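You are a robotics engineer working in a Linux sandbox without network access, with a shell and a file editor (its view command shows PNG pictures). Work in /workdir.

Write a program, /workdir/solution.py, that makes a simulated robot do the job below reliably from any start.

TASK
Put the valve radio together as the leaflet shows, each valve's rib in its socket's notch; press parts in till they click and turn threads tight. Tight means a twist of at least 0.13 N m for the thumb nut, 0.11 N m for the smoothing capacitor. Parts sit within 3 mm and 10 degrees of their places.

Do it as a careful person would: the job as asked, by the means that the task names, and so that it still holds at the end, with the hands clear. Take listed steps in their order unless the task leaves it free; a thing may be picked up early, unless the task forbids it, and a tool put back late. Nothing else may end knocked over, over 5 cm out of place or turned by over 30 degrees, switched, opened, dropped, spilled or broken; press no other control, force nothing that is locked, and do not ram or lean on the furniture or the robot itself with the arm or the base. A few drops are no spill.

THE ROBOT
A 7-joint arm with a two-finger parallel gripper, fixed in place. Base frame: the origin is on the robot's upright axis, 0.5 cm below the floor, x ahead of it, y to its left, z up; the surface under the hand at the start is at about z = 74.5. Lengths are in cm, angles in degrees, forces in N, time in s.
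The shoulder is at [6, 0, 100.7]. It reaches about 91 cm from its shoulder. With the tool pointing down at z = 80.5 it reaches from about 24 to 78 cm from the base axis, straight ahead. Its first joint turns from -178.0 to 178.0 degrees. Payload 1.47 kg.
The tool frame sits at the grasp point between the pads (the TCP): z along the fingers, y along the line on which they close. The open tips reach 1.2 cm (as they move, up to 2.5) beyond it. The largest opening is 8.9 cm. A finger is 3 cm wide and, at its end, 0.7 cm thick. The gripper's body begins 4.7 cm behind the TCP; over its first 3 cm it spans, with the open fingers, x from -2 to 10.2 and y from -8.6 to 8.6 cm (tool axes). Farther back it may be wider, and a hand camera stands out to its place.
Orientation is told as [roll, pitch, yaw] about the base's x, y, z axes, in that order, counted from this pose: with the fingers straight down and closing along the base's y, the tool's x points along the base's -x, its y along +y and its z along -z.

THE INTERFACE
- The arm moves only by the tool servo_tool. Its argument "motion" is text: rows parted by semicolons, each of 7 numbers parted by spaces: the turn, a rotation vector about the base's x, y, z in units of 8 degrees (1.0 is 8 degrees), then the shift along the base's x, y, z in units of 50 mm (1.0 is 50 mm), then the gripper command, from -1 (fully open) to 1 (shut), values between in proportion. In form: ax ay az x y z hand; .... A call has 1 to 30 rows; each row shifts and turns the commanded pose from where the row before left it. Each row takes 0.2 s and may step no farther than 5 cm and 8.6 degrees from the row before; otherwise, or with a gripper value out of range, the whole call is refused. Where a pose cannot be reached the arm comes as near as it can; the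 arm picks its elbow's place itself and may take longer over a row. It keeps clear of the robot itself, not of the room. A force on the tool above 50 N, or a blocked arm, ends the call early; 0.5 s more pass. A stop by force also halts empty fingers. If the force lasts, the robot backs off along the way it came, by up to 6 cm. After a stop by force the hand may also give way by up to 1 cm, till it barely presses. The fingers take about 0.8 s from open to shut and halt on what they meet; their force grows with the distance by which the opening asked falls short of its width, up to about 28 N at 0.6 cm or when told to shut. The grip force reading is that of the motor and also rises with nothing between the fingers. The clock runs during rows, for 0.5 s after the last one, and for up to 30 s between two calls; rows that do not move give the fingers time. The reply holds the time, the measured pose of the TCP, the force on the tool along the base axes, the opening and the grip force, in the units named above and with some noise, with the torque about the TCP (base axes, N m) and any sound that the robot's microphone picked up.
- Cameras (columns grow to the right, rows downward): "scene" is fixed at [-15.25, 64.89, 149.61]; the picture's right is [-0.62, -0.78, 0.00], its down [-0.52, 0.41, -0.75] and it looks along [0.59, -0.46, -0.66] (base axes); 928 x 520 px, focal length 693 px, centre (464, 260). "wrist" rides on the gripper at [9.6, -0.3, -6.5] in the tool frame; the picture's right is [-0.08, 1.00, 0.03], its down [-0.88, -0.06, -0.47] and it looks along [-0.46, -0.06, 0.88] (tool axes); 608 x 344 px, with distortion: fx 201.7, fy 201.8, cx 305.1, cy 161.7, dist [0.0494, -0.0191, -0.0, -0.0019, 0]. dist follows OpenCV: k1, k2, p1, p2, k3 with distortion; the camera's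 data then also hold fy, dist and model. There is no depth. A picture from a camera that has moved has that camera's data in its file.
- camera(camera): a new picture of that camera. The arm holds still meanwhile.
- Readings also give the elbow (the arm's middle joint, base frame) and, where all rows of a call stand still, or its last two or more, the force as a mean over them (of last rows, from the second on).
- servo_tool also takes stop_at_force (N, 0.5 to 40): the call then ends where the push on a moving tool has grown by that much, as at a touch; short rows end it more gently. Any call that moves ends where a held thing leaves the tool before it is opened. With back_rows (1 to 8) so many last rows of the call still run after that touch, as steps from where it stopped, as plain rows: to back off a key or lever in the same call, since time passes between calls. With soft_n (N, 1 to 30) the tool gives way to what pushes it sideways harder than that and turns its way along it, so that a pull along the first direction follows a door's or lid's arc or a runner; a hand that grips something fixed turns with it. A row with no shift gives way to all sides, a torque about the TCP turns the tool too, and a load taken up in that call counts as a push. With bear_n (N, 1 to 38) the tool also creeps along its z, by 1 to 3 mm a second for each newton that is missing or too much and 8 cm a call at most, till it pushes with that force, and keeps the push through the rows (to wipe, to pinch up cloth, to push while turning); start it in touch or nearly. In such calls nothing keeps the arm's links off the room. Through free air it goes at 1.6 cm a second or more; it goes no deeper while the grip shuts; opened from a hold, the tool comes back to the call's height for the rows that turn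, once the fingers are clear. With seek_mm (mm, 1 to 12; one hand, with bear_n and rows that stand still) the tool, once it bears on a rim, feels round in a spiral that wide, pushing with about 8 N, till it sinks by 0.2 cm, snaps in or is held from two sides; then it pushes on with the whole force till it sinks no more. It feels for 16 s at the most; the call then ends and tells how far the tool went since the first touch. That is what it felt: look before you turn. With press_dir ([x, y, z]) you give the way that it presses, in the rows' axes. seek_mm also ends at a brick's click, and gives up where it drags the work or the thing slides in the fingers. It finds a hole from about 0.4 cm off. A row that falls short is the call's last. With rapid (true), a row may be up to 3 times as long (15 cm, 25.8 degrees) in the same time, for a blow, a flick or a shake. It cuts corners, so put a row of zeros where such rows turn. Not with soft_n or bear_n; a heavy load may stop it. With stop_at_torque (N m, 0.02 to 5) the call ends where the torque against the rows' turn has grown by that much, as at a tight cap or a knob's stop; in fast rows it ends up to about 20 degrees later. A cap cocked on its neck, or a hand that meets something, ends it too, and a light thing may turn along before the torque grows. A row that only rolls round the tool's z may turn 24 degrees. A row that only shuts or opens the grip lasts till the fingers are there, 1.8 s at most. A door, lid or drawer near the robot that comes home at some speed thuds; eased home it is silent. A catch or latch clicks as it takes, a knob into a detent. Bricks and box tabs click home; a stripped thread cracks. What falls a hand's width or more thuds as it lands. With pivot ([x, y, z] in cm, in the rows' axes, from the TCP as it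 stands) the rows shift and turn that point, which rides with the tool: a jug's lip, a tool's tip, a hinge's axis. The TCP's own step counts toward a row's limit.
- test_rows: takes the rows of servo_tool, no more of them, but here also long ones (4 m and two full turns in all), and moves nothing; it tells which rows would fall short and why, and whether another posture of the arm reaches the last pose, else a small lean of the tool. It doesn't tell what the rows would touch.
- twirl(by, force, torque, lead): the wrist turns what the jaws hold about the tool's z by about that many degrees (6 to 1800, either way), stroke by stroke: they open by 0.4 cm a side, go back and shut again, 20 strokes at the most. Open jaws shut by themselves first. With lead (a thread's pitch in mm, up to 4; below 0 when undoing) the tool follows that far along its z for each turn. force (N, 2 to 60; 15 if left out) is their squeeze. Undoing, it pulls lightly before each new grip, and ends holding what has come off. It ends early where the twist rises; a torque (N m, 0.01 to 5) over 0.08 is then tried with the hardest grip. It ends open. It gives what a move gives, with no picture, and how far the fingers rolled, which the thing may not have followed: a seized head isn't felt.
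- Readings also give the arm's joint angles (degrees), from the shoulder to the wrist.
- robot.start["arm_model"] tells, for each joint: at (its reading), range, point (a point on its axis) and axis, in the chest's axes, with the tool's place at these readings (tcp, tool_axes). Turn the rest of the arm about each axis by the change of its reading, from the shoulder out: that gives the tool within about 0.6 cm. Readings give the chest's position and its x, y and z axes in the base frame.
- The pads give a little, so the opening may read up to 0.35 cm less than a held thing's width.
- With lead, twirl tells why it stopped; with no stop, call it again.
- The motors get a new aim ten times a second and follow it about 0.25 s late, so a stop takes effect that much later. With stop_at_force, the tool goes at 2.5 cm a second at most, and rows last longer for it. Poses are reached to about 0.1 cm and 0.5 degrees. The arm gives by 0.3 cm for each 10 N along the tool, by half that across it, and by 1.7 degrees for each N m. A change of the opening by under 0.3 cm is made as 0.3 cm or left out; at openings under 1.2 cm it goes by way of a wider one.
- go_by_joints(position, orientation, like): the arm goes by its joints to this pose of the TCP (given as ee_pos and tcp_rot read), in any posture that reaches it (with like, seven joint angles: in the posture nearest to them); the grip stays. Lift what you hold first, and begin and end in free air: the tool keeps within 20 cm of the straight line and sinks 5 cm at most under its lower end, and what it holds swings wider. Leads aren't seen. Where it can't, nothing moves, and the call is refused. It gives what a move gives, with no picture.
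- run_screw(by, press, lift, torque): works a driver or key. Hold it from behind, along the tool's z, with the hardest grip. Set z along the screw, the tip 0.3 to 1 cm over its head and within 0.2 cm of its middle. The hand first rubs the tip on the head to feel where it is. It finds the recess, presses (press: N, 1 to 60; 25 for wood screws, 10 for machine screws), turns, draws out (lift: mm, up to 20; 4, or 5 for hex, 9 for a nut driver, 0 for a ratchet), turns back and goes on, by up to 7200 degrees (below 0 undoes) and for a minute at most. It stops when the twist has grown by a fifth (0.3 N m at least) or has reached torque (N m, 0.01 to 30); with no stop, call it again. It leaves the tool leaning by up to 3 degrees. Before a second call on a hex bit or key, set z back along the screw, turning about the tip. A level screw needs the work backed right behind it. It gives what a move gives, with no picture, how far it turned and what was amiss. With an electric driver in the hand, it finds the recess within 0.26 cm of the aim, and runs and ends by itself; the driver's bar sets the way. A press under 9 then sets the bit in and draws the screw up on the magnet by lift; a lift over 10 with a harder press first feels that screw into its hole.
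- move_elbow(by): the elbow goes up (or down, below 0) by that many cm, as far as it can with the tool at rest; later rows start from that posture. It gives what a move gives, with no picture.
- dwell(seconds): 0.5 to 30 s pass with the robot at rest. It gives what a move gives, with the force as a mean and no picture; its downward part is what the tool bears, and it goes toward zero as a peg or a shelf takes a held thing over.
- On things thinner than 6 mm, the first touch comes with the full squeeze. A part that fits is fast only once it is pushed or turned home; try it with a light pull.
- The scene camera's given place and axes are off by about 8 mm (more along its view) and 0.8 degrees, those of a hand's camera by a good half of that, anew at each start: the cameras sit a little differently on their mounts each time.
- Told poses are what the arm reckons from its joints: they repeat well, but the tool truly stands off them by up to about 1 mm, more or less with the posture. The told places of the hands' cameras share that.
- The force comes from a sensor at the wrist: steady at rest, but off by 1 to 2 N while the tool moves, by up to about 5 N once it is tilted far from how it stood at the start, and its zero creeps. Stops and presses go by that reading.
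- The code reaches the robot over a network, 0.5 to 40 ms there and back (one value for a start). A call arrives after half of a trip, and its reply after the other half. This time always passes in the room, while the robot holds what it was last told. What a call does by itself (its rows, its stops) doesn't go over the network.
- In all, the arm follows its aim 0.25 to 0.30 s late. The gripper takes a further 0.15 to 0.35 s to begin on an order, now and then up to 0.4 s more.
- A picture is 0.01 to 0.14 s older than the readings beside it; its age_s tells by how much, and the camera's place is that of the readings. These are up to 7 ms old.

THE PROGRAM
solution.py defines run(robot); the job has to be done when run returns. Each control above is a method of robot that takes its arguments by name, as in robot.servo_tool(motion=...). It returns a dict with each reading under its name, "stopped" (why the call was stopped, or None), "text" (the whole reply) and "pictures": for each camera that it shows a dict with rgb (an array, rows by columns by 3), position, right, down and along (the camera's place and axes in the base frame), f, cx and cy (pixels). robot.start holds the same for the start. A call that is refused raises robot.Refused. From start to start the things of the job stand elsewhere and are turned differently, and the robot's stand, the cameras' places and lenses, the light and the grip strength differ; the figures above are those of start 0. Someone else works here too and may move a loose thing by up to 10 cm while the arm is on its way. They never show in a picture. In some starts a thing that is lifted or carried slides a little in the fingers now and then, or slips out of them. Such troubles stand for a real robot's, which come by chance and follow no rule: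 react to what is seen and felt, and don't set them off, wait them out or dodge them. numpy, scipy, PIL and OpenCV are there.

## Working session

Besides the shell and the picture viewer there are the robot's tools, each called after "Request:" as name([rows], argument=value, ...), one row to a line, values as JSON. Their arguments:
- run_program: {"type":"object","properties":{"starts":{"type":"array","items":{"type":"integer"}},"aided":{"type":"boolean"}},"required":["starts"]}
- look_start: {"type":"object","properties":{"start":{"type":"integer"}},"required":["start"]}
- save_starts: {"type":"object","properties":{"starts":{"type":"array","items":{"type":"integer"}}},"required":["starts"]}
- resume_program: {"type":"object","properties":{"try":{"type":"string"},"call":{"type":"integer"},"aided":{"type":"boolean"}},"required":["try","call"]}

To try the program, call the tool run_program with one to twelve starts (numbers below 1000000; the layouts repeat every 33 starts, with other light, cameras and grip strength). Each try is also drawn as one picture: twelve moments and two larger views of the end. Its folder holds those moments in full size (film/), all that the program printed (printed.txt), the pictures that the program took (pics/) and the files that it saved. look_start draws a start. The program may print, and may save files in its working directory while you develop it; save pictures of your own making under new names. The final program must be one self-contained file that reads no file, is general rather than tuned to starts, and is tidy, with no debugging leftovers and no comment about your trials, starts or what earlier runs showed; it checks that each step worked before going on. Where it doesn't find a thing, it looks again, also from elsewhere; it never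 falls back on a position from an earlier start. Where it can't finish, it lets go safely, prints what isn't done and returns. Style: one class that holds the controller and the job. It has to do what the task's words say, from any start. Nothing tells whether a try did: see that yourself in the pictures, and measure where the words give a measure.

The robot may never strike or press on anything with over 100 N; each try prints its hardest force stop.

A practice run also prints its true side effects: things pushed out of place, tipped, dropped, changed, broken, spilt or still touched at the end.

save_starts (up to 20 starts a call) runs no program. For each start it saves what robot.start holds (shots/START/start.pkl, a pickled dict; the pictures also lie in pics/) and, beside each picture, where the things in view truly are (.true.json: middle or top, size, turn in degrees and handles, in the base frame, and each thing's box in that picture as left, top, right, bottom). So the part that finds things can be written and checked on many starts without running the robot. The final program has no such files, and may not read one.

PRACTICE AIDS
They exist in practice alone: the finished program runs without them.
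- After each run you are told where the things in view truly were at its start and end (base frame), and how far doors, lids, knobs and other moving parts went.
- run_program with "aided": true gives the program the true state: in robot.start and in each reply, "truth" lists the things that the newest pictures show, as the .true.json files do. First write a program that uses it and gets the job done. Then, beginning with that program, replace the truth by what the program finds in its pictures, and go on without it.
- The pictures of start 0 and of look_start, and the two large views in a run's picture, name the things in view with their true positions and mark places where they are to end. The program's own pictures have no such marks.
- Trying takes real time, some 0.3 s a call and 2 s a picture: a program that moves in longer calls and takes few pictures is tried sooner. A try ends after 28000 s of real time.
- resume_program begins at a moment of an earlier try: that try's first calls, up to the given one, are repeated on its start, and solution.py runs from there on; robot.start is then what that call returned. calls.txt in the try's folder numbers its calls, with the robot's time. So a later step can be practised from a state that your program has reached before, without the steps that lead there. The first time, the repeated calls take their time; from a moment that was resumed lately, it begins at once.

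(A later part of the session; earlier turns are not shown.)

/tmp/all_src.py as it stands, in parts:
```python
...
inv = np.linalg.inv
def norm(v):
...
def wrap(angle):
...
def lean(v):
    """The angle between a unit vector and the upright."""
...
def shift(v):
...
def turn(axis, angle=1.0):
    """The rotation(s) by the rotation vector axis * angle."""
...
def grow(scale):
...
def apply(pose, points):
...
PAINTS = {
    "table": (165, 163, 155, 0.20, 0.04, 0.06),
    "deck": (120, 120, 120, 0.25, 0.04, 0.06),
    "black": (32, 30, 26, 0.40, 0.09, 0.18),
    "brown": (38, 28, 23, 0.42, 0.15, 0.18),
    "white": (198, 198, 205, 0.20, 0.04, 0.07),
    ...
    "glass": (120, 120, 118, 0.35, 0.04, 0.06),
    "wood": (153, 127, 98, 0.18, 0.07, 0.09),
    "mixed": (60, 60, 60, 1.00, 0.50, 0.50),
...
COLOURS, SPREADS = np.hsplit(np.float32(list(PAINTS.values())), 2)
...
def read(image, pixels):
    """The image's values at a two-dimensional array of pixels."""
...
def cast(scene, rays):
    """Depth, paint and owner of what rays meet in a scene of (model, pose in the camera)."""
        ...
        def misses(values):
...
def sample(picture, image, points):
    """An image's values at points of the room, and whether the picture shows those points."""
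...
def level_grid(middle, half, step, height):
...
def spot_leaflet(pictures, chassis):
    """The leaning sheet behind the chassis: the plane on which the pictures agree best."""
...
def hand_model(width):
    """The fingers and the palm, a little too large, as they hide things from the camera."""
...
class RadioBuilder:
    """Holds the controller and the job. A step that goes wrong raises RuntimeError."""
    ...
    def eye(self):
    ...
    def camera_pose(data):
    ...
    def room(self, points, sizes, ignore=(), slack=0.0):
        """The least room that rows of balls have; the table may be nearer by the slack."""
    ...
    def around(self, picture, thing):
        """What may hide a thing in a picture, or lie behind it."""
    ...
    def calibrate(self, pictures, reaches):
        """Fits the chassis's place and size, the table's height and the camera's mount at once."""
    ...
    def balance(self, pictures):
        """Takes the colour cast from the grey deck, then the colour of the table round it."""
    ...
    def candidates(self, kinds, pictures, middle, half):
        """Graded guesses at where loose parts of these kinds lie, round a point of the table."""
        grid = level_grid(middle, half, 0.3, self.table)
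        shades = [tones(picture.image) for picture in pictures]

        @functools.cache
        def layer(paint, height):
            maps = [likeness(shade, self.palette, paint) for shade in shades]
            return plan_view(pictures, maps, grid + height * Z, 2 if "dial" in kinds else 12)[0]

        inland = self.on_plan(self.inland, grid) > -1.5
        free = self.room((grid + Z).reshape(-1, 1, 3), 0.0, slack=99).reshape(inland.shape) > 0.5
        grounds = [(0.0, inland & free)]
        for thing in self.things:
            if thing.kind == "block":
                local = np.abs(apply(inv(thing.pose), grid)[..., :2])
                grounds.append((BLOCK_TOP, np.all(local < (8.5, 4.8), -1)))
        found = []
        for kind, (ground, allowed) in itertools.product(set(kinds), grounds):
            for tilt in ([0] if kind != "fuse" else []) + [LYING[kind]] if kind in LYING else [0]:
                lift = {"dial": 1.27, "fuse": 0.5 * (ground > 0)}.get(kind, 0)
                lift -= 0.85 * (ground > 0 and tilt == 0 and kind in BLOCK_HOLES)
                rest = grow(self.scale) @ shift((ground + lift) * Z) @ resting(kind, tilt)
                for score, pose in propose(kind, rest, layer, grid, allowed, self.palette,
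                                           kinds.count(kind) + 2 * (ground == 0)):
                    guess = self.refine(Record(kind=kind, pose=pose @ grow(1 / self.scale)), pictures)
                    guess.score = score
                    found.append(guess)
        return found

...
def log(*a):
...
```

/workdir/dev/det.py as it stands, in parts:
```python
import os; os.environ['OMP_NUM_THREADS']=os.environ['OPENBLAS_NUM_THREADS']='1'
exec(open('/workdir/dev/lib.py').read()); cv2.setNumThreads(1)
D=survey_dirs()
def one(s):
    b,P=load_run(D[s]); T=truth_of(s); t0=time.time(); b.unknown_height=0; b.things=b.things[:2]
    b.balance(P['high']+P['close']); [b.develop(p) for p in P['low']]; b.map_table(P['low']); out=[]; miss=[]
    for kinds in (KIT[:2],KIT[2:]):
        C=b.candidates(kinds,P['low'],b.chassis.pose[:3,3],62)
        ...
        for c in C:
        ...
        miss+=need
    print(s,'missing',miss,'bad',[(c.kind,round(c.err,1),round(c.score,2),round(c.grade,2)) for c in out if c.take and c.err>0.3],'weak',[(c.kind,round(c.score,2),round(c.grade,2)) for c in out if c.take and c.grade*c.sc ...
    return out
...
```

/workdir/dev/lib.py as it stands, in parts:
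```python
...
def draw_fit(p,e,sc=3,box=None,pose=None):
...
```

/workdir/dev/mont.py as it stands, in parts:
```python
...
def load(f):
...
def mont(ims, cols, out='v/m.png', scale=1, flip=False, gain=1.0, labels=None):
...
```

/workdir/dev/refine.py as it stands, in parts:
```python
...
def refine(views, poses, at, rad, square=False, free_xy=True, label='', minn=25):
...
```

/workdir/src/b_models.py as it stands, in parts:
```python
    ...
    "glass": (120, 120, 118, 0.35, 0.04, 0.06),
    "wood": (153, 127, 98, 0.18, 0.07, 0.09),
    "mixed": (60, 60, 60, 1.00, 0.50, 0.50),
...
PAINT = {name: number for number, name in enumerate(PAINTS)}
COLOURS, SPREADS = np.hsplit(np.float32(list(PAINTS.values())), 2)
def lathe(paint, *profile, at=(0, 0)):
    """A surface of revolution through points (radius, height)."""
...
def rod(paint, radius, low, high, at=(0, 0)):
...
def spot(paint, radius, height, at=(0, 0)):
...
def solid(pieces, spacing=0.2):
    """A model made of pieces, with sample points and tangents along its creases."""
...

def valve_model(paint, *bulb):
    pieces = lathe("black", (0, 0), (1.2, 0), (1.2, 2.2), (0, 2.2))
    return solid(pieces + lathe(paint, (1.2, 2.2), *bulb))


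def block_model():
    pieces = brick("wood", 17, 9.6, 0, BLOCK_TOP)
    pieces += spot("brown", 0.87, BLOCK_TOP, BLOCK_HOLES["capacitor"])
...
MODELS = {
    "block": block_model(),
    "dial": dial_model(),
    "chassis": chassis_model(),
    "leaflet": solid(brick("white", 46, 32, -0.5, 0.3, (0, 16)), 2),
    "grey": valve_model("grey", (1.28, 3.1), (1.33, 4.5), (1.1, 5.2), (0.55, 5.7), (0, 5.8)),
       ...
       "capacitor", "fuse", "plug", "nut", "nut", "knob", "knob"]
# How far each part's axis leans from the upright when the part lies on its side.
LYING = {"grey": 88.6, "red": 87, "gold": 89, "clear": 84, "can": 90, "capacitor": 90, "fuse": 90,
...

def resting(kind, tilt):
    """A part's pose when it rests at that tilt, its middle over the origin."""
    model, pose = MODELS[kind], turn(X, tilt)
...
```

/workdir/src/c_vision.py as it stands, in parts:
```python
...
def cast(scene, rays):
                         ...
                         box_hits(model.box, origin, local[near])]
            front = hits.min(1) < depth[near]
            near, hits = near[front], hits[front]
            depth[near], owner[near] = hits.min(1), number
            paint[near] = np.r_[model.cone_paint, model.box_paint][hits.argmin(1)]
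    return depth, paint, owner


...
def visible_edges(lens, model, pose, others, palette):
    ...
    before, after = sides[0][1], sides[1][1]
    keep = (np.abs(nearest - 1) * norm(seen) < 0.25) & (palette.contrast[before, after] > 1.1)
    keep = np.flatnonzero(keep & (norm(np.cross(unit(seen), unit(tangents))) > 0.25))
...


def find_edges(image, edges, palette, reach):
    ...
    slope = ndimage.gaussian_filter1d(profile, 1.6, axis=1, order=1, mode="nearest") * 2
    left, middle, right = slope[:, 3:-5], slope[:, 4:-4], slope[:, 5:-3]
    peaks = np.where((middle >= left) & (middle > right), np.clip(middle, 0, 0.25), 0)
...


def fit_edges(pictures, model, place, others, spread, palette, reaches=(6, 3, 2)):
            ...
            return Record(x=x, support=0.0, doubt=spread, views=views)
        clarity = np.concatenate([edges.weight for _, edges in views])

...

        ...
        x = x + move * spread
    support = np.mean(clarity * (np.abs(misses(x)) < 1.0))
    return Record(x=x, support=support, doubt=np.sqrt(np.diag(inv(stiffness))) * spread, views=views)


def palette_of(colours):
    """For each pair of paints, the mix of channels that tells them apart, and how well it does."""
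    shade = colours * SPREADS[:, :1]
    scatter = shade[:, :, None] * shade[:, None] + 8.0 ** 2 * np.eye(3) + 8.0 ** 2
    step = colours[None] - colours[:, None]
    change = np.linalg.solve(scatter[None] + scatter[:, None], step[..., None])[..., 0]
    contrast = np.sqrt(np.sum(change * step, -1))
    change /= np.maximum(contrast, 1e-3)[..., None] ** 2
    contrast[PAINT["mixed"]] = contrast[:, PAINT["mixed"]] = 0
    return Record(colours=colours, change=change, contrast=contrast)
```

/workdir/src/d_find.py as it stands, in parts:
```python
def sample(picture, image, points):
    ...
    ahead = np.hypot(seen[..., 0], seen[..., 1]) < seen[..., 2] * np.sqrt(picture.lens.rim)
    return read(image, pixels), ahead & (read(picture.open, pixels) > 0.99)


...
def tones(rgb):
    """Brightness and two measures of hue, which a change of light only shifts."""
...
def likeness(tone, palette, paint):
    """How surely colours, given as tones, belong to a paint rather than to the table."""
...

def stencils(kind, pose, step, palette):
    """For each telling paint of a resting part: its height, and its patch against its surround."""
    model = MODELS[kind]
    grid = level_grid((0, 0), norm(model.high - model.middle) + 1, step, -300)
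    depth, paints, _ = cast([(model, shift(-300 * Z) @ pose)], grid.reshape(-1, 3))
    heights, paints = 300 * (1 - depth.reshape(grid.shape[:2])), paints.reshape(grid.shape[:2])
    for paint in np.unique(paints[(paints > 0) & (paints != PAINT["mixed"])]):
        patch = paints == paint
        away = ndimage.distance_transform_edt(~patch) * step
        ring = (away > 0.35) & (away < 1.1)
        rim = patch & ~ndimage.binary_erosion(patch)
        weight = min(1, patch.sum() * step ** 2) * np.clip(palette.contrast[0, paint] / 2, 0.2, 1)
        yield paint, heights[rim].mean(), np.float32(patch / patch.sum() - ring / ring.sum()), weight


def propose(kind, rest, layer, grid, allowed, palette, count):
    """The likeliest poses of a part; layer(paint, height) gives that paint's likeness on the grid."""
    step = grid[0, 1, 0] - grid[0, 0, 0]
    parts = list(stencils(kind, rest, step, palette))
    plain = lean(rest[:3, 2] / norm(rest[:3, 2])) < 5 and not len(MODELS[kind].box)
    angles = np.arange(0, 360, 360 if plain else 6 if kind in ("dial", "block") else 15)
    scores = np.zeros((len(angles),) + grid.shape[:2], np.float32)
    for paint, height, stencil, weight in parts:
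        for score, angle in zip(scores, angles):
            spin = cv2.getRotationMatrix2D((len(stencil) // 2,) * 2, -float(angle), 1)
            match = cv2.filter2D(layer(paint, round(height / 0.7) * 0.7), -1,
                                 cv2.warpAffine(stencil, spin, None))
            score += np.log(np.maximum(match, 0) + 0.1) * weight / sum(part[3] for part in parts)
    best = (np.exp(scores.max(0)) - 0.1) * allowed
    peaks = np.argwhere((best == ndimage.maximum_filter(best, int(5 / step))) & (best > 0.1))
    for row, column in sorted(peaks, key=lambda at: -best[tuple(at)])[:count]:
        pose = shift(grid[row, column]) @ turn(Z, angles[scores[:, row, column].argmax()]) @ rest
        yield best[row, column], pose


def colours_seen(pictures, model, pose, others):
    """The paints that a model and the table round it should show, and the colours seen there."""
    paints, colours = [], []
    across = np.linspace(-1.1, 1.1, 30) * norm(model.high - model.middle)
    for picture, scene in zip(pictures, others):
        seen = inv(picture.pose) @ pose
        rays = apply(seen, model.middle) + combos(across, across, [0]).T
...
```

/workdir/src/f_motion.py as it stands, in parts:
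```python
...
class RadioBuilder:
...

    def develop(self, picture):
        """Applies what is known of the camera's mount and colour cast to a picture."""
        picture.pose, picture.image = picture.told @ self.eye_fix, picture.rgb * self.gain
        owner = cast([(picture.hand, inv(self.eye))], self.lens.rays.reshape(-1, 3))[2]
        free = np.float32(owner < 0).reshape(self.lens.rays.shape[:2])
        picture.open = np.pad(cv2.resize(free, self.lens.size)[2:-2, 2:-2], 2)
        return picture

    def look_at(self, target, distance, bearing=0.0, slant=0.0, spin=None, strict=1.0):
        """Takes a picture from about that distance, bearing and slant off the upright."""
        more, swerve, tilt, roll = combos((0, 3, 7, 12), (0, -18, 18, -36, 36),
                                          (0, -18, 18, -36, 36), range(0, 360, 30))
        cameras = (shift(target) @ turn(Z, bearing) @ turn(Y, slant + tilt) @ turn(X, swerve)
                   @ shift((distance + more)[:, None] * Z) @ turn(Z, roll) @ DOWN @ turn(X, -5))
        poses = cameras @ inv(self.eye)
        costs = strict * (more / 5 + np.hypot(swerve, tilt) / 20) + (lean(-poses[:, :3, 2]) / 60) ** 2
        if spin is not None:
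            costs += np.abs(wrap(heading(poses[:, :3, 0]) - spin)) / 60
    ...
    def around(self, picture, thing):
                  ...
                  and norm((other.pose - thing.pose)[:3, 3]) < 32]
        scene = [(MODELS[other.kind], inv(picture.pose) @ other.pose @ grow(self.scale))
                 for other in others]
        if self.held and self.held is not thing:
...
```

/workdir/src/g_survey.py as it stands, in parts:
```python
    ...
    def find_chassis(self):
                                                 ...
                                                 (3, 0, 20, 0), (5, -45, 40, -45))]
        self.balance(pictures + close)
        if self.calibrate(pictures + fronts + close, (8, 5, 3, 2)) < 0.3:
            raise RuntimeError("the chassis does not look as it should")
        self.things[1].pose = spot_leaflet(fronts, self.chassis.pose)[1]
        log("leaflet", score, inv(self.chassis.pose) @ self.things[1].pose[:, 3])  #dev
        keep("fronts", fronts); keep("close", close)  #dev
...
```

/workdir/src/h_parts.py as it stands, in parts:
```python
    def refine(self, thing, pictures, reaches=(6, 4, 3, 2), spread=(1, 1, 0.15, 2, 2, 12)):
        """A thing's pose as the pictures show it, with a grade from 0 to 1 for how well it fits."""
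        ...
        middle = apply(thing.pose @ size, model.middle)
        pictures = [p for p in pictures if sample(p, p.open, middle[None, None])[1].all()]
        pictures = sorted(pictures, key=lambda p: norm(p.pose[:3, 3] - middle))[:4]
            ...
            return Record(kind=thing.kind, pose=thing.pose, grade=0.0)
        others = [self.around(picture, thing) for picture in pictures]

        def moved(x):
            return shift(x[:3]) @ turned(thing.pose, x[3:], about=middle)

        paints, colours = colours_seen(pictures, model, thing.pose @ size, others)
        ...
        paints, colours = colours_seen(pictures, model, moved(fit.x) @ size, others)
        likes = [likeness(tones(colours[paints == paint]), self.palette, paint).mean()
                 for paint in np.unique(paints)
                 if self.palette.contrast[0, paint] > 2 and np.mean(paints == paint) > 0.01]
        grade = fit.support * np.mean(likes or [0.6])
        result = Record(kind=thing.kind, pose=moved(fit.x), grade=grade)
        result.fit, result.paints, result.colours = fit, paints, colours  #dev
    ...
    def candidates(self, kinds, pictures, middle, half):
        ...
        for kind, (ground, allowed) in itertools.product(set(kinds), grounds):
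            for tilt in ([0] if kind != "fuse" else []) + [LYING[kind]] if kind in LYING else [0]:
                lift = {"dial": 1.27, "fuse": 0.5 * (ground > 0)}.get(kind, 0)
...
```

View /workdir/v/m.png

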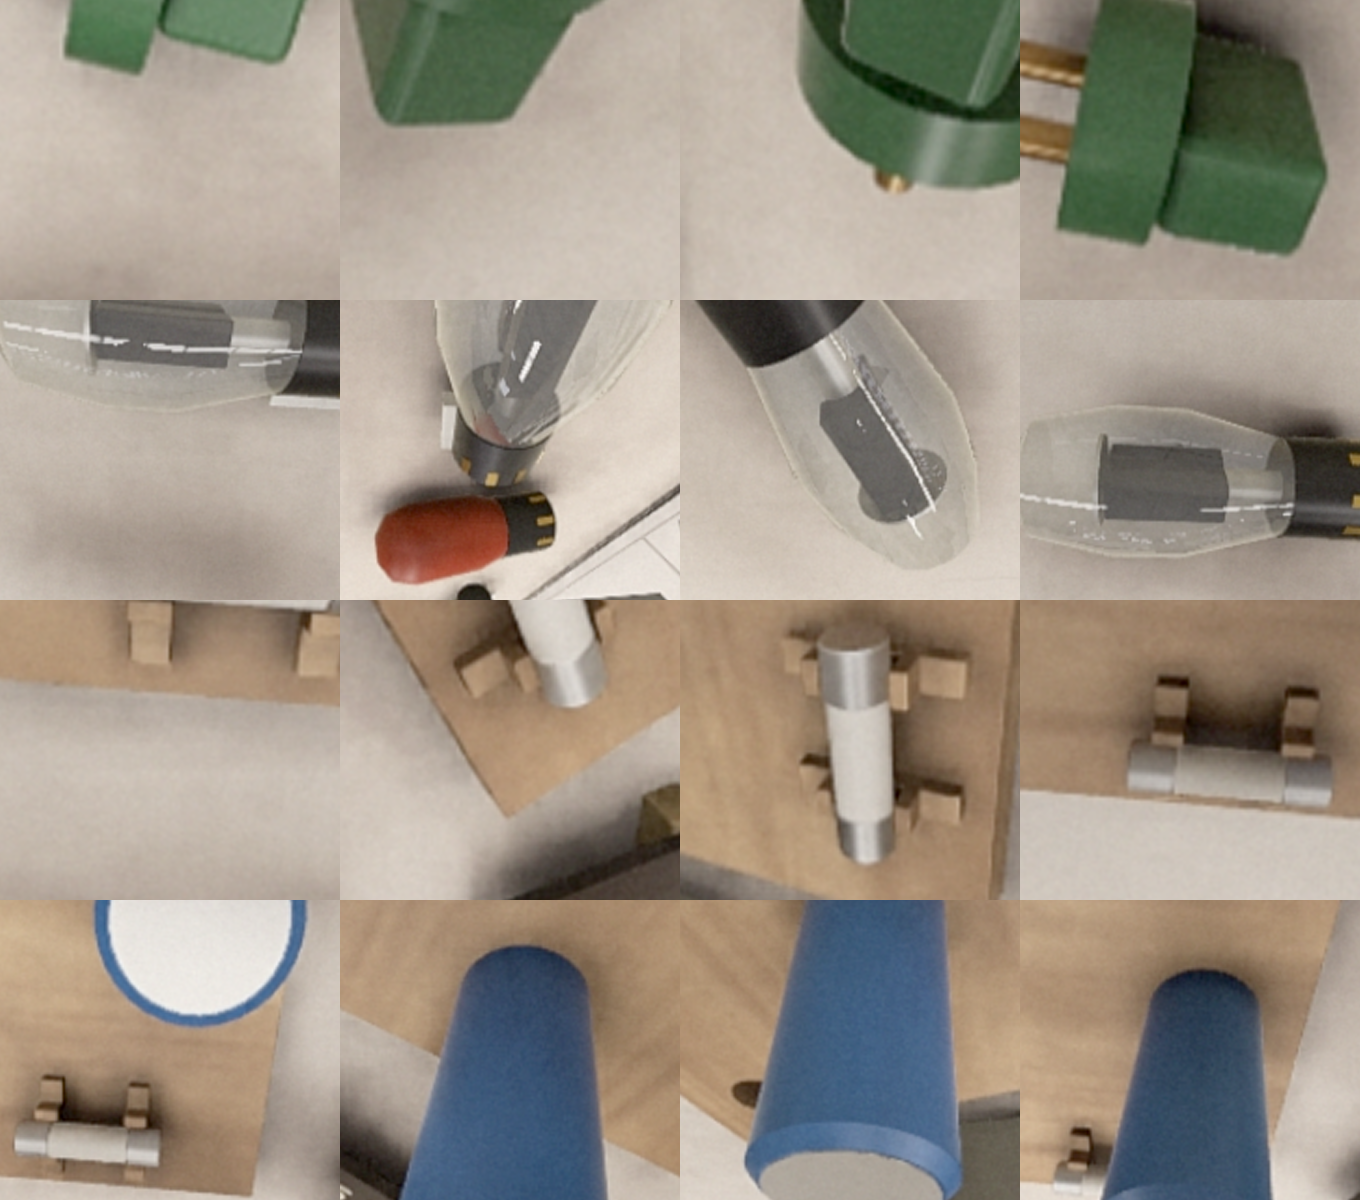

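```bash
cd /workdir && cat > dev/ed.py <<'EOF'
import glob
def rep(old,new,count=1):
    hits=[f for f in glob.glob('/workdir/src/*.py') if old in open(f).read()]
    assert len(hits)==1,(hits,old)
    s=open(hits[0]).read(); assert count==0 or s.count(old)==count,(s.count(old),old)
    open(hits[0],'w').write(s.replace(old,new))
def fn(name,new):
    """replace a def (function or method) by new text"""
    import re
    hits=[]
    for f in glob.glob('/workdir/src/[a-y]*.py'):
        s=open(f).read(); m=re.search(r'^( *)def %s\('%name,s,re.M)
        if m: hits.append((f,s,m))
    assert len(hits)==1,(name,len(hits))
    f,s,m=hits[0]; ind=len(m.group(1))
    e=re.search(r'\n+(?= {0,%d}\S)|\s*\Z'%ind,s[m.end():])
    end=m.end()+e.start()
    if new.strip(): s=s[:m.start()]+new.strip('\n')+s[end:]
    else: s=s[:m.start()]+s[m.end()+e.end():]
    open(f,'w').write(s)
EOF
python3 - <<'EOF'
exec(open('/workdir/dev/ed.py').read())
fn('valve_model','''
def valve_model(paint, *bulb):
    pieces = rod("black", 1.2, 0, 2.2) + lathe(paint, (1.2, 2.2), *bulb)
    if paint == "glass":
        pieces += rod("anode", 0.68, 3.8, 6.3) + spot("anode", 1.19, 2.2)
    return solid(pieces)
''')
rep('''    "wood": (153''','''    "anode": (76, 76, 76, 0.30, 0.04, 0.06),
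    "wood": (153''')
rep('''            front = hits.min(1)''','''            paints = np.r_[model.cone_paint, model.box_paint]
            hits[:, paints == PAINT["glass"]] = np.inf
            front = hits.min(1)''')
rep("np.r_[model.cone_paint, model.box_paint][hits.argmin(1)]","paints[hits.argmin(1)]")
s=open('src/b_models.py').read(); a=s.index("# How far each part's axis")
s=s[:a]+'''# The ways in which a part can rest, other than upright: its tilt and its roll about its own axis.
LYING = {"grey": [(89, 0)], "red": [(87, 0)], "gold": [(89, 0)], "clear": [(84, 0)],
         "can": [(90, 0)], "capacitor": [(90, 0)], "fuse": [(90, 0)],
         "plug": [(95, 0), (95, 45), (95, 90), (95, 135), (117, 0)]}


def resting(kind, tilt=0, roll=0):
    """A part's pose at rest, with its middle over the origin."""
    model, pose = MODELS[kind], turn(X, tilt) @ turn(Z, roll)
    return shift([*-apply(pose, model.middle)[:2], -apply(pose, model.points)[:, 2].min()]) @ pose


'''
open('src/b_models.py','w').write(s)
# faint edges
rep("(palette.contrast[before, after] > 1.1)","(palette.trust[before, after] > 0)")
rep('''    left, middle, right = slope''','''    edges.trust = palette.trust[edges.before, edges.after]
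    slope = np.where(edges.trust[:, None] < 1, np.abs(slope), slope)
    left, middle, right = slope''')
rep("clarity = np.concatenate([edges.weight for _, edges in views])","trust = np.concatenate([edges.trust for _, edges in views])\n        clarity = np.concatenate([edges.weight for _, edges in views]) * trust")
rep("support = np.mean(clarity * (np.abs(misses(x)) < 1.0))","support = np.sum(clarity / (1 + (misses(x) / 1.2) ** 4)) / (trust.sum() + 3)")
fn('palette_of','''
def palette_of(colours):
    """For each pair of paints, the mix of channels that tells them apart, and how well it does.

    Between paints that look alike, any step of brightness will do, but is trusted less.
    """
    shade = colours * SPREADS[:, :1]
    scatter = shade[:, :, None] * shade[:, None] + 8.0 ** 2 * np.eye(3) + 8.0 ** 2
    step = colours[None] - colours[:, None]
    change = np.linalg.solve(scatter[None] + scatter[:, None], step[..., None])[..., 0]
    contrast = np.sqrt(np.sum(change * step, -1))
    change /= np.maximum(contrast, 1e-3)[..., None] ** 2
    change[contrast < 1.1] = 1 / 150
    trust = np.where(contrast < 1.1, 0.25, 1.0) * (1 - np.eye(len(colours)))
    trust[PAINT["mixed"]] = trust[:, PAINT["mixed"]] = 0
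    return Record(colours=colours, change=change, contrast=contrast * (trust > 0), trust=trust)
''')
rep("ahead & (read(picture.open, pixels) > 0.99)","ahead & (read(picture.cover, pixels) < points[..., 2] + 1.5)")
fn('stencils','''
def stencils(kind, pose, step, palette):
    """For each telling paint of a resting part: its height, and its patch against its surround."""
    model = MODELS[kind]
    grid = level_grid((0, 0), norm(model.high - model.middle) + 1, step, -300)
    depth, paints, _ = cast([(model, shift(-300 * Z) @ pose)], grid.reshape(-1, 3))
    heights, paints = 300 * (1 - depth.reshape(grid.shape[:2])), paints.reshape(grid.shape[:2])
    for paint in np.unique(paints[palette.contrast[0, paints] > 0]):
        patch = paints == paint
        away = ndimage.distance_transform_edt(~patch) * step
        ring = (away > 0.35) & (away < 1.1) & (paints != PAINT["mixed"])
        rim = patch & ~ndimage.binary_erosion(patch)
        weight = min(1, patch.sum() * step ** 2) * np.clip(palette.contrast[0, paint] - 1, 0.1, 1)
        yield paint, heights[rim].mean(), np.float32(patch / patch.sum() - ring / ring.sum()), weight
''')
fn('propose','''
def propose(kind, rest, layer, grid, allowed, palette, count):
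    """The likeliest poses of a part; layer(paint, height) gives that paint's likeness on the grid."""
    step = grid[0, 1, 0] - grid[0, 0, 0]
    parts = list(stencils(kind, rest, step, palette))
    plain = norm(rest[:2, 2]) < 0.1 and not len(MODELS[kind].box)
    angles = np.arange(0, 360, 360 if plain else 4 if kind in ("dial", "block") else 15)
    scores = np.zeros((len(angles),) + grid.shape[:2], np.float32)
    for paint, height, stencil, weight in parts:
        for score, angle in zip(scores, angles):
            spin = cv2.getRotationMatrix2D((len(stencil) // 2,) * 2, -float(angle), 1)
            match = cv2.filter2D(layer(paint, round(height / 0.7) * 0.7), -1,
                                 cv2.warpAffine(stencil, spin, None))
            score += np.log(np.maximum(match, 0) + 0.1) * weight / sum(part[3] for part in parts)
    scores = (np.exp(scores) - 0.1) * allowed
    for _ in range(count):
        _, row, column = np.unravel_index(scores.argmax(), scores.shape)
        near = norm(grid - grid[row, column]) < 2.5
        here, least = scores[:, near], max(0.1, 0.6 * scores.max())
        for _ in range(4 if kind == "plug" else 2):
            way, at = np.unravel_index(here.argmax(), here.shape)
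            if here[way, at] > least:
                yield here[way, at], shift(grid[near][at]) @ turn(Z, angles[way]) @ rest
            here[np.abs(wrap(angles - angles[way])) < 50] = 0
        scores[:, near] = 0
''')
fn('develop','''
    def develop(self, picture):
        """Applies the camera's mount and colour cast, and notes how high what hides the table is."""
        picture.pose, picture.image = picture.told @ self.eye_fix, picture.rgb * self.gain
        scene = [(picture.hand, inv(self.eye))] + [self.shown(picture, thing) for thing in self.things
                                                   if thing.kind in ("chassis", "leaflet")]
        rays = self.lens.rays.reshape(-1, 3)
        depth, _, owner = cast(scene, rays)
        heights = apply(picture.pose, rays * np.minimum(depth, 999)[:, None])[:, 2]
        cover = np.float32(np.select([owner < 0, owner == 0], [0, 9999], heights))
        cover = cv2.resize(cover.reshape(self.lens.rays.shape[:2]), self.lens.size)
        picture.cover = np.pad(cover[2:-2, 2:-2], 2, constant_values=9999)
        return picture

    def shown(self, picture, thing):
        return MODELS[thing.kind], inv(picture.pose) @ thing.pose @ grow(self.scale)
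''')
rep('''        scene = [(MODELS[other.kind], inv(picture.pose) @ other.pose @ grow(self.scale))
                 for other in others]''','''        scene = [self.shown(picture, other) for other in others]''')
rep('''        self.things[1].pose = spot_leaflet(fronts, self.chassis.pose)[1]
''','''        self.things.append(Record(kind="leaflet", pose=spot_leaflet(fronts, self.chassis.pose)[1]))
''')
rep("        self.balance(pictures + close)\n","        self.things.pop()\n        self.balance(pictures + close)\n")
rep('''reaches=(6, 4, 3, 2), spread=(1, 1, 0.15, 2, 2, 12)):''','''reaches=(6, 4, 3, 2), spread=None):''')
rep("sample(p, p.open, middle","sample(p, p.cover, middle")
rep('''        others = [self.around(picture, thing) for picture in pictures]

''','''        others = [self.around(picture, thing) for picture in pictures]
        tilt = 0.01 if lean(thing.pose[:3, 2]) < 1 else 6
        spread = (1, 1, 0.2, tilt, tilt, 12) if spread is None else spread

''')
rep('''            for tilt in ([0] if kind != "fuse" else []) + [LYING[kind]] if kind in LYING else [0]:''','''            for tilt, roll in [(0, 0)] * (kind != "fuse") + LYING.get(kind, []):''')
rep("resting(kind, tilt)\n","resting(kind, tilt, roll)\n")
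rep("self.palette.contrast[0, paint] > 2 and","self.palette.contrast[0, paint] > 1.3 and")
EOF
rm -f v/m.png; python3 dev/det.py
```

```text
1 missing [] bad [('clear', 60.2, 0.49, 0.68), ('knob', 65.7, 0.3, 0.16)] weak [('knob', 0.3, 0.16)] 26
0 missing [] bad [('gold', 0.5, 0.48, 0.47), ('clear', 39.6, 0.44, 0.36)] weak [] 28
2 missing [] bad [('can', 0.8, 0.56, 0.52), ('knob', 45.8, 0.31, 0.1)] weak [('knob', 0.31, 0.1)] 27
3 missing [] bad [('clear', 91.0, 0.47, 0.36)] weak [] 30
4 missing [] bad [('clear', 0.3, 0.49, 0.52)] weak [] 26
5 missing [] bad [] weak [] 28
6 missing [] bad [('clear', 27.6, 0.44, 0.22)] weak [('clear', 0.44, 0.22)] 27
7 missing [] bad [('clear', 0.7, 0.41, 0.42)] weak [] 28
8 missing [] bad [('can', 0.3, 0.73, 0.81)] weak [] 27
9 missing [] bad [('clear', 57.9, 0.61, 0.22)] weak [('block', 0.31, 0.24), ('fuse', 0.64, 0.11)] 31
10 missing [] bad [('clear', 0.7, 0.5, 0.43), ('knob', 63.5, 0.35, 0.11)] weak [('knob', 0.35, 0.11)] 24
11 missing [] bad [('dial', 1.1, 0.47, 0.59), ('clear', 77.0, 0.41, 0.42)] weak [] 29
12 missing [] bad [('dial', 35.8, 0.43, 0.07), ('clear', 55.5, 0.41, 0.27), ('grey', 1.4, 0.62, 0.16)] weak [('dial', 0.43, 0.07), ('clear', 0.41, 0.27), ('grey', 0.62, 0.16)] 29
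19 missing [] bad [('clear', 57.4, 0.41, 0.35)] weak [] 26
```

View /workdir/v/m.png

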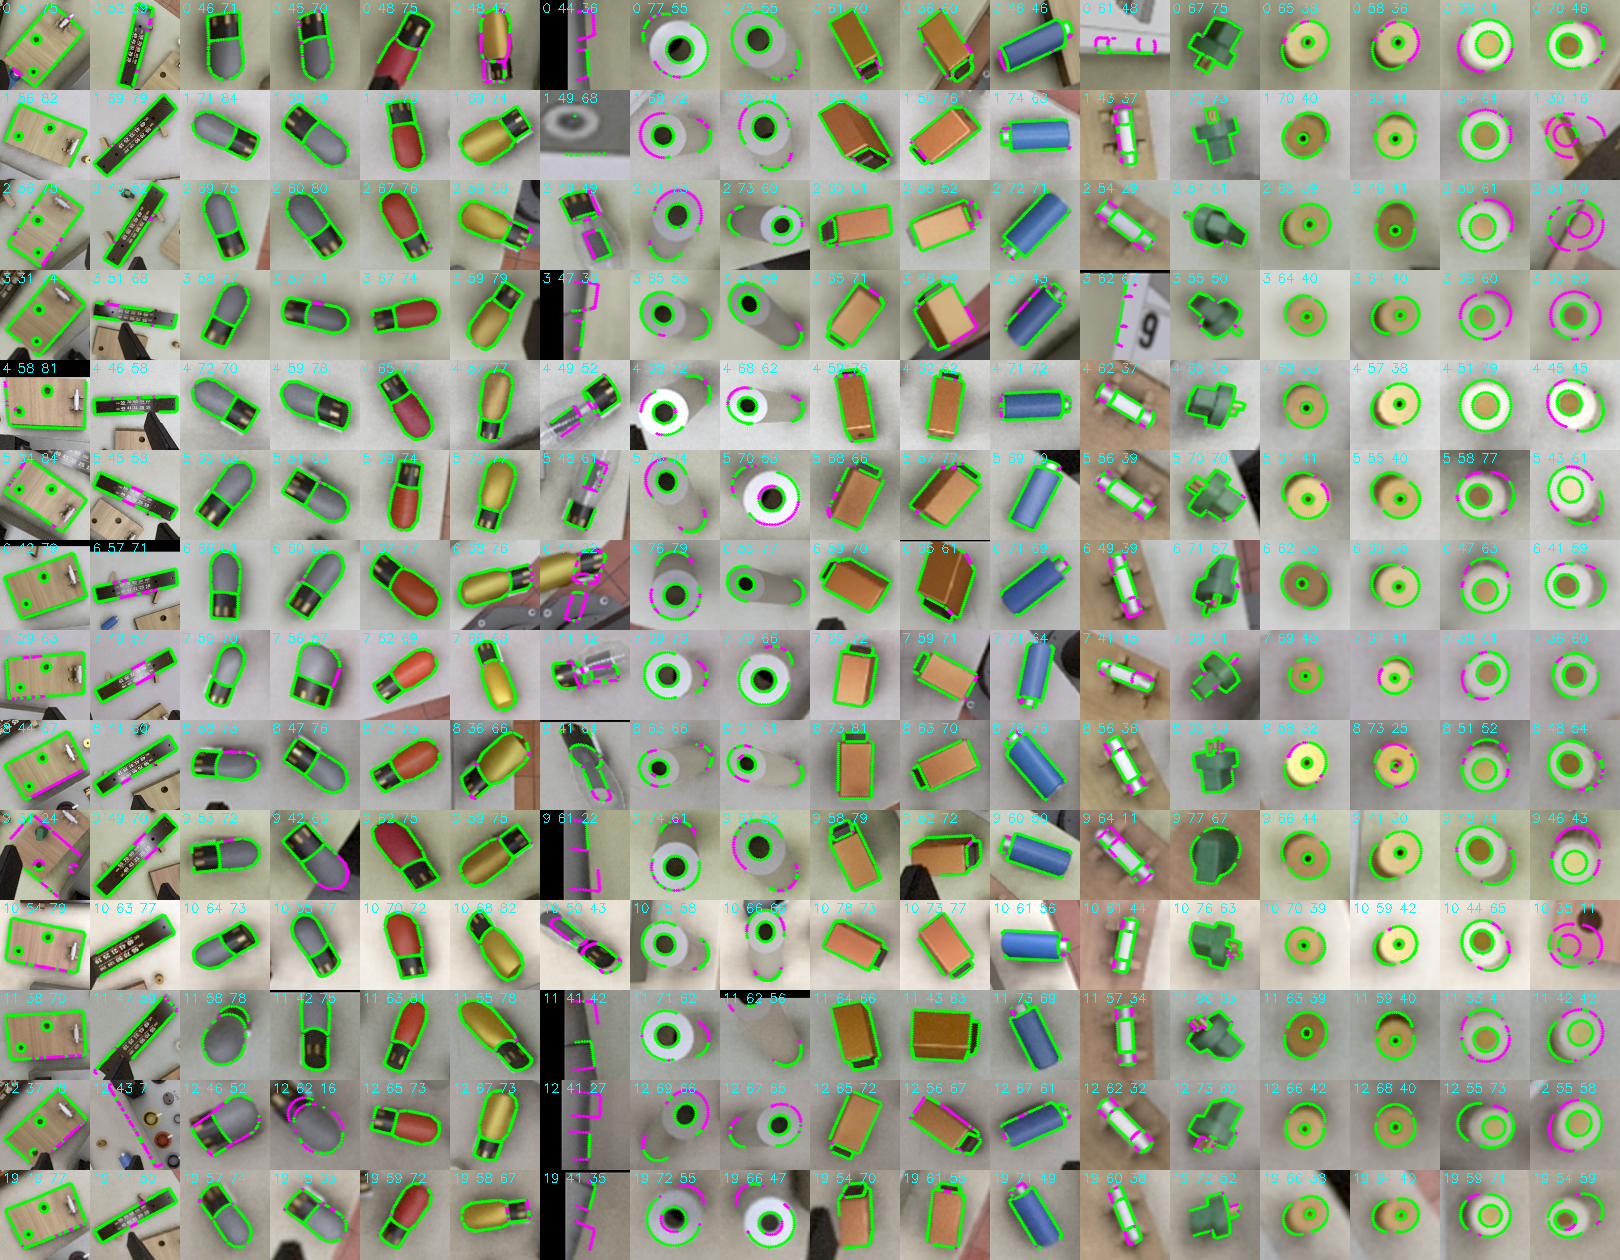

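```bash
cd /workdir && cat dev/refine.py | head -40; python3 - <<'EOF'
exec(open('/workdir/dev/ed.py').read())
rep("weight = min(1, patch.sum() * step ** 2) *","weight = np.sqrt(patch.sum()) *")
rep('(153, 127, 98, 0.18, 0.07, 0.09)','(155, 126, 98, 0.18, 0.09, 0.10)')
rep('2 if "dial" in kinds else 12)','2 if "dial" in kinds else 6)')
rep('''        grounds = [(0.0, inland & free)]
''','''        behind = apply(inv(self.leaflet.pose), grid)
        grounds = [(0.0, inland & free & ((behind[..., 2] > 0) | (np.abs(behind[..., 0]) > 30 - behind[..., 2] / 2)))]
''')
rep('''        self.things.append(Record(kind="leaflet", pose=spot_leaflet(fronts, self.chassis.pose)[1]))
''','''        self.leaflet = Record(kind="leaflet", pose=spot_leaflet(fronts, self.chassis.pose)[1])
        self.things.append(self.leaflet)
''')
s=open('dev/lib.py').read().replace("    P={}\n","    P={}; b.leaflet=b.things[1]\n"); open('dev/lib.py','w').write(s)
s=open('dev/lib.py').read()+'''
def load23():
    d='runs/007_start23'; C=pickle.load(open(d+'/calib.pkl','rb')); P={}
    class Rb: start=pickle.load(open('shots/23/start.pkl','rb'))
    b=RadioBuilder(Rb); b.gain=np.float32([1,1.03,1.12])*0.85; b.scale=.94; b.table=73.6; b.unknown_height=0
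    b.palette=palette_of(np.vstack([(165,160,160),COLOURS[1:]]))
    b.chassis=Record(kind='chassis',pose=shift([41,30.6,73.6])@turn(Z,-59.4)); b.things=[b.chassis]
    for k in C:
        w=pickle.load(open(f'{d}/{k}.pkl','rb'))['pictures']['wrist']
        P[k]=b.develop(Record(lens=b.lens,rgb=w['rgb'],told=b.camera_pose(w),hand=hand_model(8.9)))
    ch=[p for k,p in P.items() if k[:2]=='ch']; b.calibrate(ch,(8,5,3,2))
    for p in P.values(): b.develop(p)
    b.leaflet=Record(kind='leaflet',pose=b.chassis.pose@shift(60*Y)@turn(X,60)); b.plan=level_grid((41,30),75,.5,b.table); b.inland=b.plan[...,0]*0+9
    return b,P
'''
open('dev/lib.py','w').write(s)
EOF
cat > /tmp/a.py <<'EOF'
exec(open('/workdir/dev/lib.py').read())
b,P=load23(); ims=[];L=[]
for kind in sys.argv[1:]:
    ps=[P[f'{kind}_{i}'] for i in range(4)]; p=ps[0]
    m=(p.told@inv(b.eye_told))[:3,3]
    c=max(b.candidates([kind],ps,m,9),key=lambda c:c.grade); c=b.refine(c,ps); print(kind,c.grade,b.middle(c)-[0,0,b.table],lean(c.pose[:3,2]))
    ims+=[draw_fit(*v,3.6) for v in c.fit.views]
mont(ims,4)
EOF
rm -f v/m.png; python3 /tmp/a.py clear fuse plug
```

```text
from lib import *
def refine(views, poses, at, rad, square=False, free_xy=True, label='', minn=25):
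    rows=[]
    for (p,e),T in zip(views,poses):
        d=e.points[:,:2]-at; r=np.abs(d).max(1) if square else norm(d)
        k=(r<rad)&(e.weight>0.5)
        if not k.any(): continue
        f=lambda Q: np.sum((project(p.lens,apply(T,Q))-e.found[k])*e.across[k],1)
        Q=e.points[k]; m=f(Q); J=np.array([(f(Q+a*1e-3)-m)*1e3 for a in np.eye(3)]).T
        out=unit(d[k]) if not square else np.sign(d[k])*(np.abs(d[k])>=r[k,None]-1e-6)
        rows.append(np.c_[m,J,(J[:,:2]*out).sum(1),r[k].round(2),Q[:,2].round(2)])
    A=np.concatenate(rows); keys,idx,cnt=np.unique(A[:,5:],axis=0,return_inverse=True,return_counts=True)
    cols=[A[:,1]*free_xy,A[:,2]*free_xy]; names=[]
    big=[i for i in range(len(keys)) if cnt[i]>=minn and np.abs(A[idx==i,3]).mean()>0.5]
    for i in big: cols+=[A[:,4]*(idx==i),A[:,3]*(idx==i)]
    rs=np.unique(A[~np.isin(idx,big),5]); rs=[r for r in rs if ((A[:,5]==r)&~np.isin(idx,big)).sum()>minn]
    for r in rs: cols.append(A[:,4]*((A[:,5]==r)&~np.isin(idx,big)))
    J=np.array(cols).T; x=np.zeros(J.shape[1])
    for w in (4,3,2,1,.7,.5,.5):
        W=1/(1+((A[:,0]+J@x)/w)**2)**2; x=-np.linalg.solve(J.T@(J*W[:,None])+np.eye(len(x))*3,J.T@(W*A[:,0]))
    print(label,'at',(at+x[:2]).round(2),' '.join('(%.2f,%.2f)>(%.2f,%.2f)'%(*keys[i],*(keys[i]+x[2+2*j:4+2*j])) for j,i in enumerate(big)),' '.join('r%.2f>%.2f'%(r,r+x[2+2*len(big)+j]) for j,r in enumerate(rs)),'res %.2f'%np.median(abs(A[:,0]+J@x)))
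def refine_box(views,poses,box,label=''):
    rows=[];c,h=box[:3],box[3:]
    for (p,e),T in zip(views,poses):
        u=(e.points-c)/h; k=(np.abs(u).max(1)<1.001)&((np.abs(u)>.999).sum(1)>=2)&(e.weight>.5)
        if not k.any(): continue
        f=lambda Q: np.sum((project(p.lens,apply(T,Q))-e.found[k])*e.across[k],1)
        Q=e.points[k]; m=f(Q); J=np.array([(f(Q+a*1e-3)-m)*1e3 for a in np.eye(3)]).T
        rows.append(np.c_[m,J*(u[k]<-.999),J*(u[k]>.999)])
    if not rows: return
    A=np.concatenate(rows); J=A[:,1:]; x=np.zeros(6)
    for w in (4,3,2,1,.7,.5,.5):
        W=1/(1+((A[:,0]+J@x)/w)**2)**2; x=-np.linalg.solve(J.T@(J*W[:,None])+np.eye(6)*3,J.T@(W*A[:,0]))
    print(label,'low',c-h,'>',c-h+x[:3],'high',c+h,'>',c+h+x[3:])
def remeasure(ps,model,poses,others,pal,reach=5):
    V=[];T=[]
    for p,t,o in zip(ps,poses,others):
        e=visible_edges(p.lens,model,t,o,pal)
        if len(e.points): find_edges(p.image,e,pal,reach); V.append((p,e));T.append(t)
    return V,T
calibrate 0.81 [-0.01  0.02  0.01 -0.07  0.   -0.04 -0.07  0.38  0.21  0.05 -0.23] [0.02 0.01 0.06 0.09 0.   0.04 0.07 0.05 0.18 0.13 0.1 ]
clear 0.4430494314237965 [37.68 68.57  1.74] 81.11919711887919
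fuse 0.22349444455733447 [49.36 -2.95  0.43] 95.15298997652332
plug 0.5869168451593244 [66.41 30.38  1.2 ] 94.39776634408192
```

View /workdir/v/m.png

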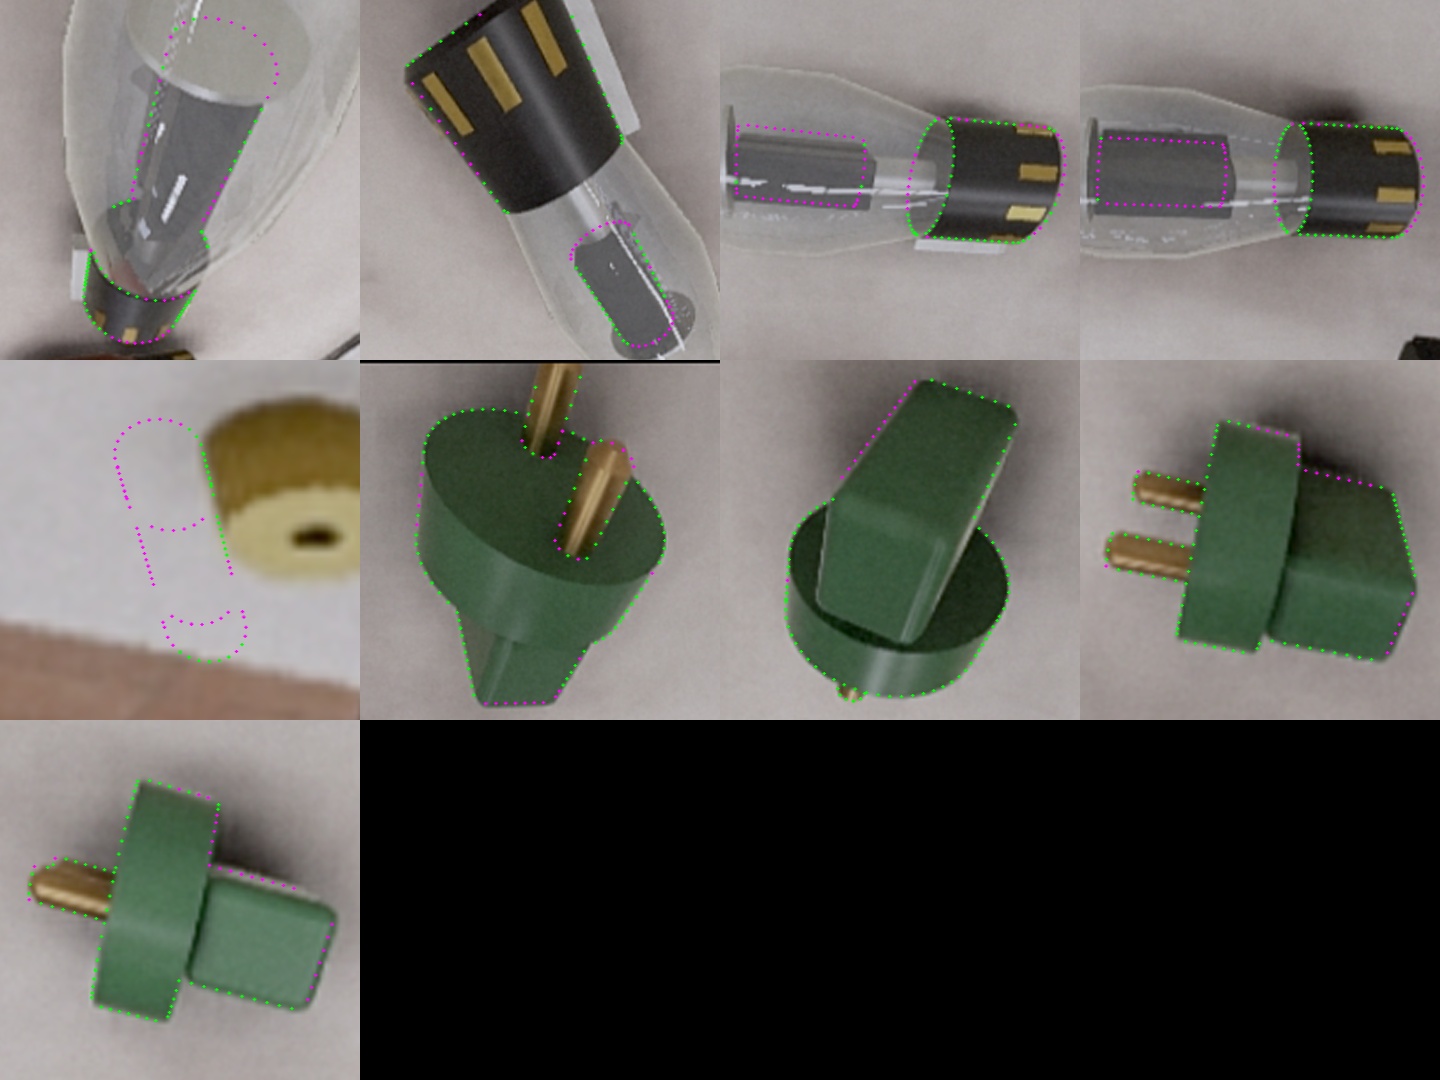

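```bash
cd /workdir && python3 - <<'EOF'
exec(open('/workdir/dev/ed.py').read())
rep('''rod("anode", 0.68, 3.8, 6.3) + spot("anode", 1.19, 2.2)''','''spot("anode", 1.19, 2.2) + rod("mixed", 0.45, 2.2, 3.6)
        pieces += rod("anode", 0.76, 3.6, 6.3) + rod("mixed", 1.05, 6.3, 6.4)''')
rep('''    trust[PAINT["mixed"]] = trust[:, PAINT["mixed"]] = 0
''','''    exact = np.array([{"mixed": 0, "anode": 0.3}.get(paint, 1) for paint in PAINTS])
    trust *= np.outer(exact, exact)
''')
s=open('src/h_parts.py').read()
a=s.index("        likes = ["); b=s.index("        result = Record")
s=s[:a]+'''        grade = fit.support * agreement(paints, colours, self.palette)
'''+s[b:]
open('src/h_parts.py','w').write(s)
s=open('src/d_find.py').read()+'''def agreement(paints, colours, palette):
    """How well the colours suit their paints; large and telling patches count most."""
    total, weights = 0.0, 1e-6
    for paint in np.unique(paints[palette.contrast[0, paints] > 1.3]):
        likes = likeness(tones(colours[paints == paint]), palette, paint)
        total, weights = total + likes.mean() * len(likes) ** 0.5, weights + len(likes) ** 0.5
    return total / weights if total else 0.5


'''
open('src/d_find.py','w').write(s)
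s=open('dev/det.py').read().replace("c.grade*c.score<0.12]","c.grade<0.4],'false',[(c.kind,round(c.score,2),round(c.grade,2)) for c in out if not c.take and c.grade>0.3 and b.room(b.middle(c)[None,None],0.,slack=9)[0]>0.5]")
open('dev/det.py','w').write(s)
EOF
python3 dev/det.py
```

```text
1 missing [] bad [] weak [('fuse', 0.42, 0.31)] false [('clear', 0.4, 0.33)] 29
0 missing [] bad [('clear', 90.6, 0.43, 0.21)] weak [('clear', 0.43, 0.21)] false [('fuse', 0.4, 0.31), ('fuse', 0.4, 0.31)] 31
2 missing [] bad [('can', 0.8, 0.56, 0.51)] weak [('fuse', 0.53, 0.29)] false [('clear', 0.48, 0.65), ('shield', 0.49, 0.32), ('clear', 0.49, 0.31)] 30
3 missing [] bad [] weak [] false [('fuse', 0.61, 0.41), ('fuse', 0.61, 0.39), ('nut', 0.32, 0.31)] 33
4 missing [] bad [] weak [('fuse', 0.6, 0.31)] false [('shield', 0.44, 0.33)] 29
5 missing [] bad [] weak [('fuse', 0.55, 0.39)] false [] 31
6 missing [] bad [('clear', 37.0, 0.44, 0.37)] weak [('clear', 0.44, 0.37), ('fuse', 0.48, 0.32)] false [('grey', 0.45, 0.46)] 29
7 missing [] bad [] weak [('fuse', 0.39, 0.33)] false [('nut', 0.4, 0.33), ('clear', 0.31, 0.32)] 29
8 missing [] bad [('can', 0.3, 0.78, 0.81)] weak [('fuse', 0.56, 0.3)] false [('shield', 0.51, 0.4), ('nut', 0.35, 0.4), ('clear', 0.36, 0.37)] 25
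9 missing [] bad [('clear', 63.2, 0.51, 0.3)] weak [('shield', 0.7, 0.39), ('fuse', 0.66, 0.39), ('clear', 0.51, 0.3)] false [('grey', 0.41, 0.41), ('nut', 0.47, 0.31), ('can', 0.39, 0.32)] 29
10 missing [] bad [('clear', 0.7, 0.54, 0.5)] weak [] false [('nut', 0.36, 0.56)] 22
11 missing [] bad [('dial', 1.1, 0.47, 0.59), ('clear', 13.3, 0.41, 0.29)] weak [('fuse', 0.58, 0.34), ('knob', 0.47, 0.37), ('knob', 0.4, 0.35), ('clear', 0.41, 0.29)] false [('red', 0.74, 0.31), ('shield', 0.47, 0.37), ('grey', 0.3, 0.56)] 27
12 missing [] bad [('dial', 35.8, 0.43, 0.07), ('clear', 39.9, 0.35, 0.13)] weak [('dial', 0.43, 0.07), ('fuse', 0.59, 0.34), ('clear', 0.35, 0.13)] false [('grey', 0.41, 0.47)] 29
19 missing [] bad [('clear', 16.5, 0.3, 0.2)] weak [('fuse', 0.59, 0.38), ('clear', 0.3, 0.2)] false [('grey', 0.45, 0.46), ('fuse', 0.42, 0.33), ('fuse', 0.42, 0.33), ('clear', 0.27, 0.31)] 28
```

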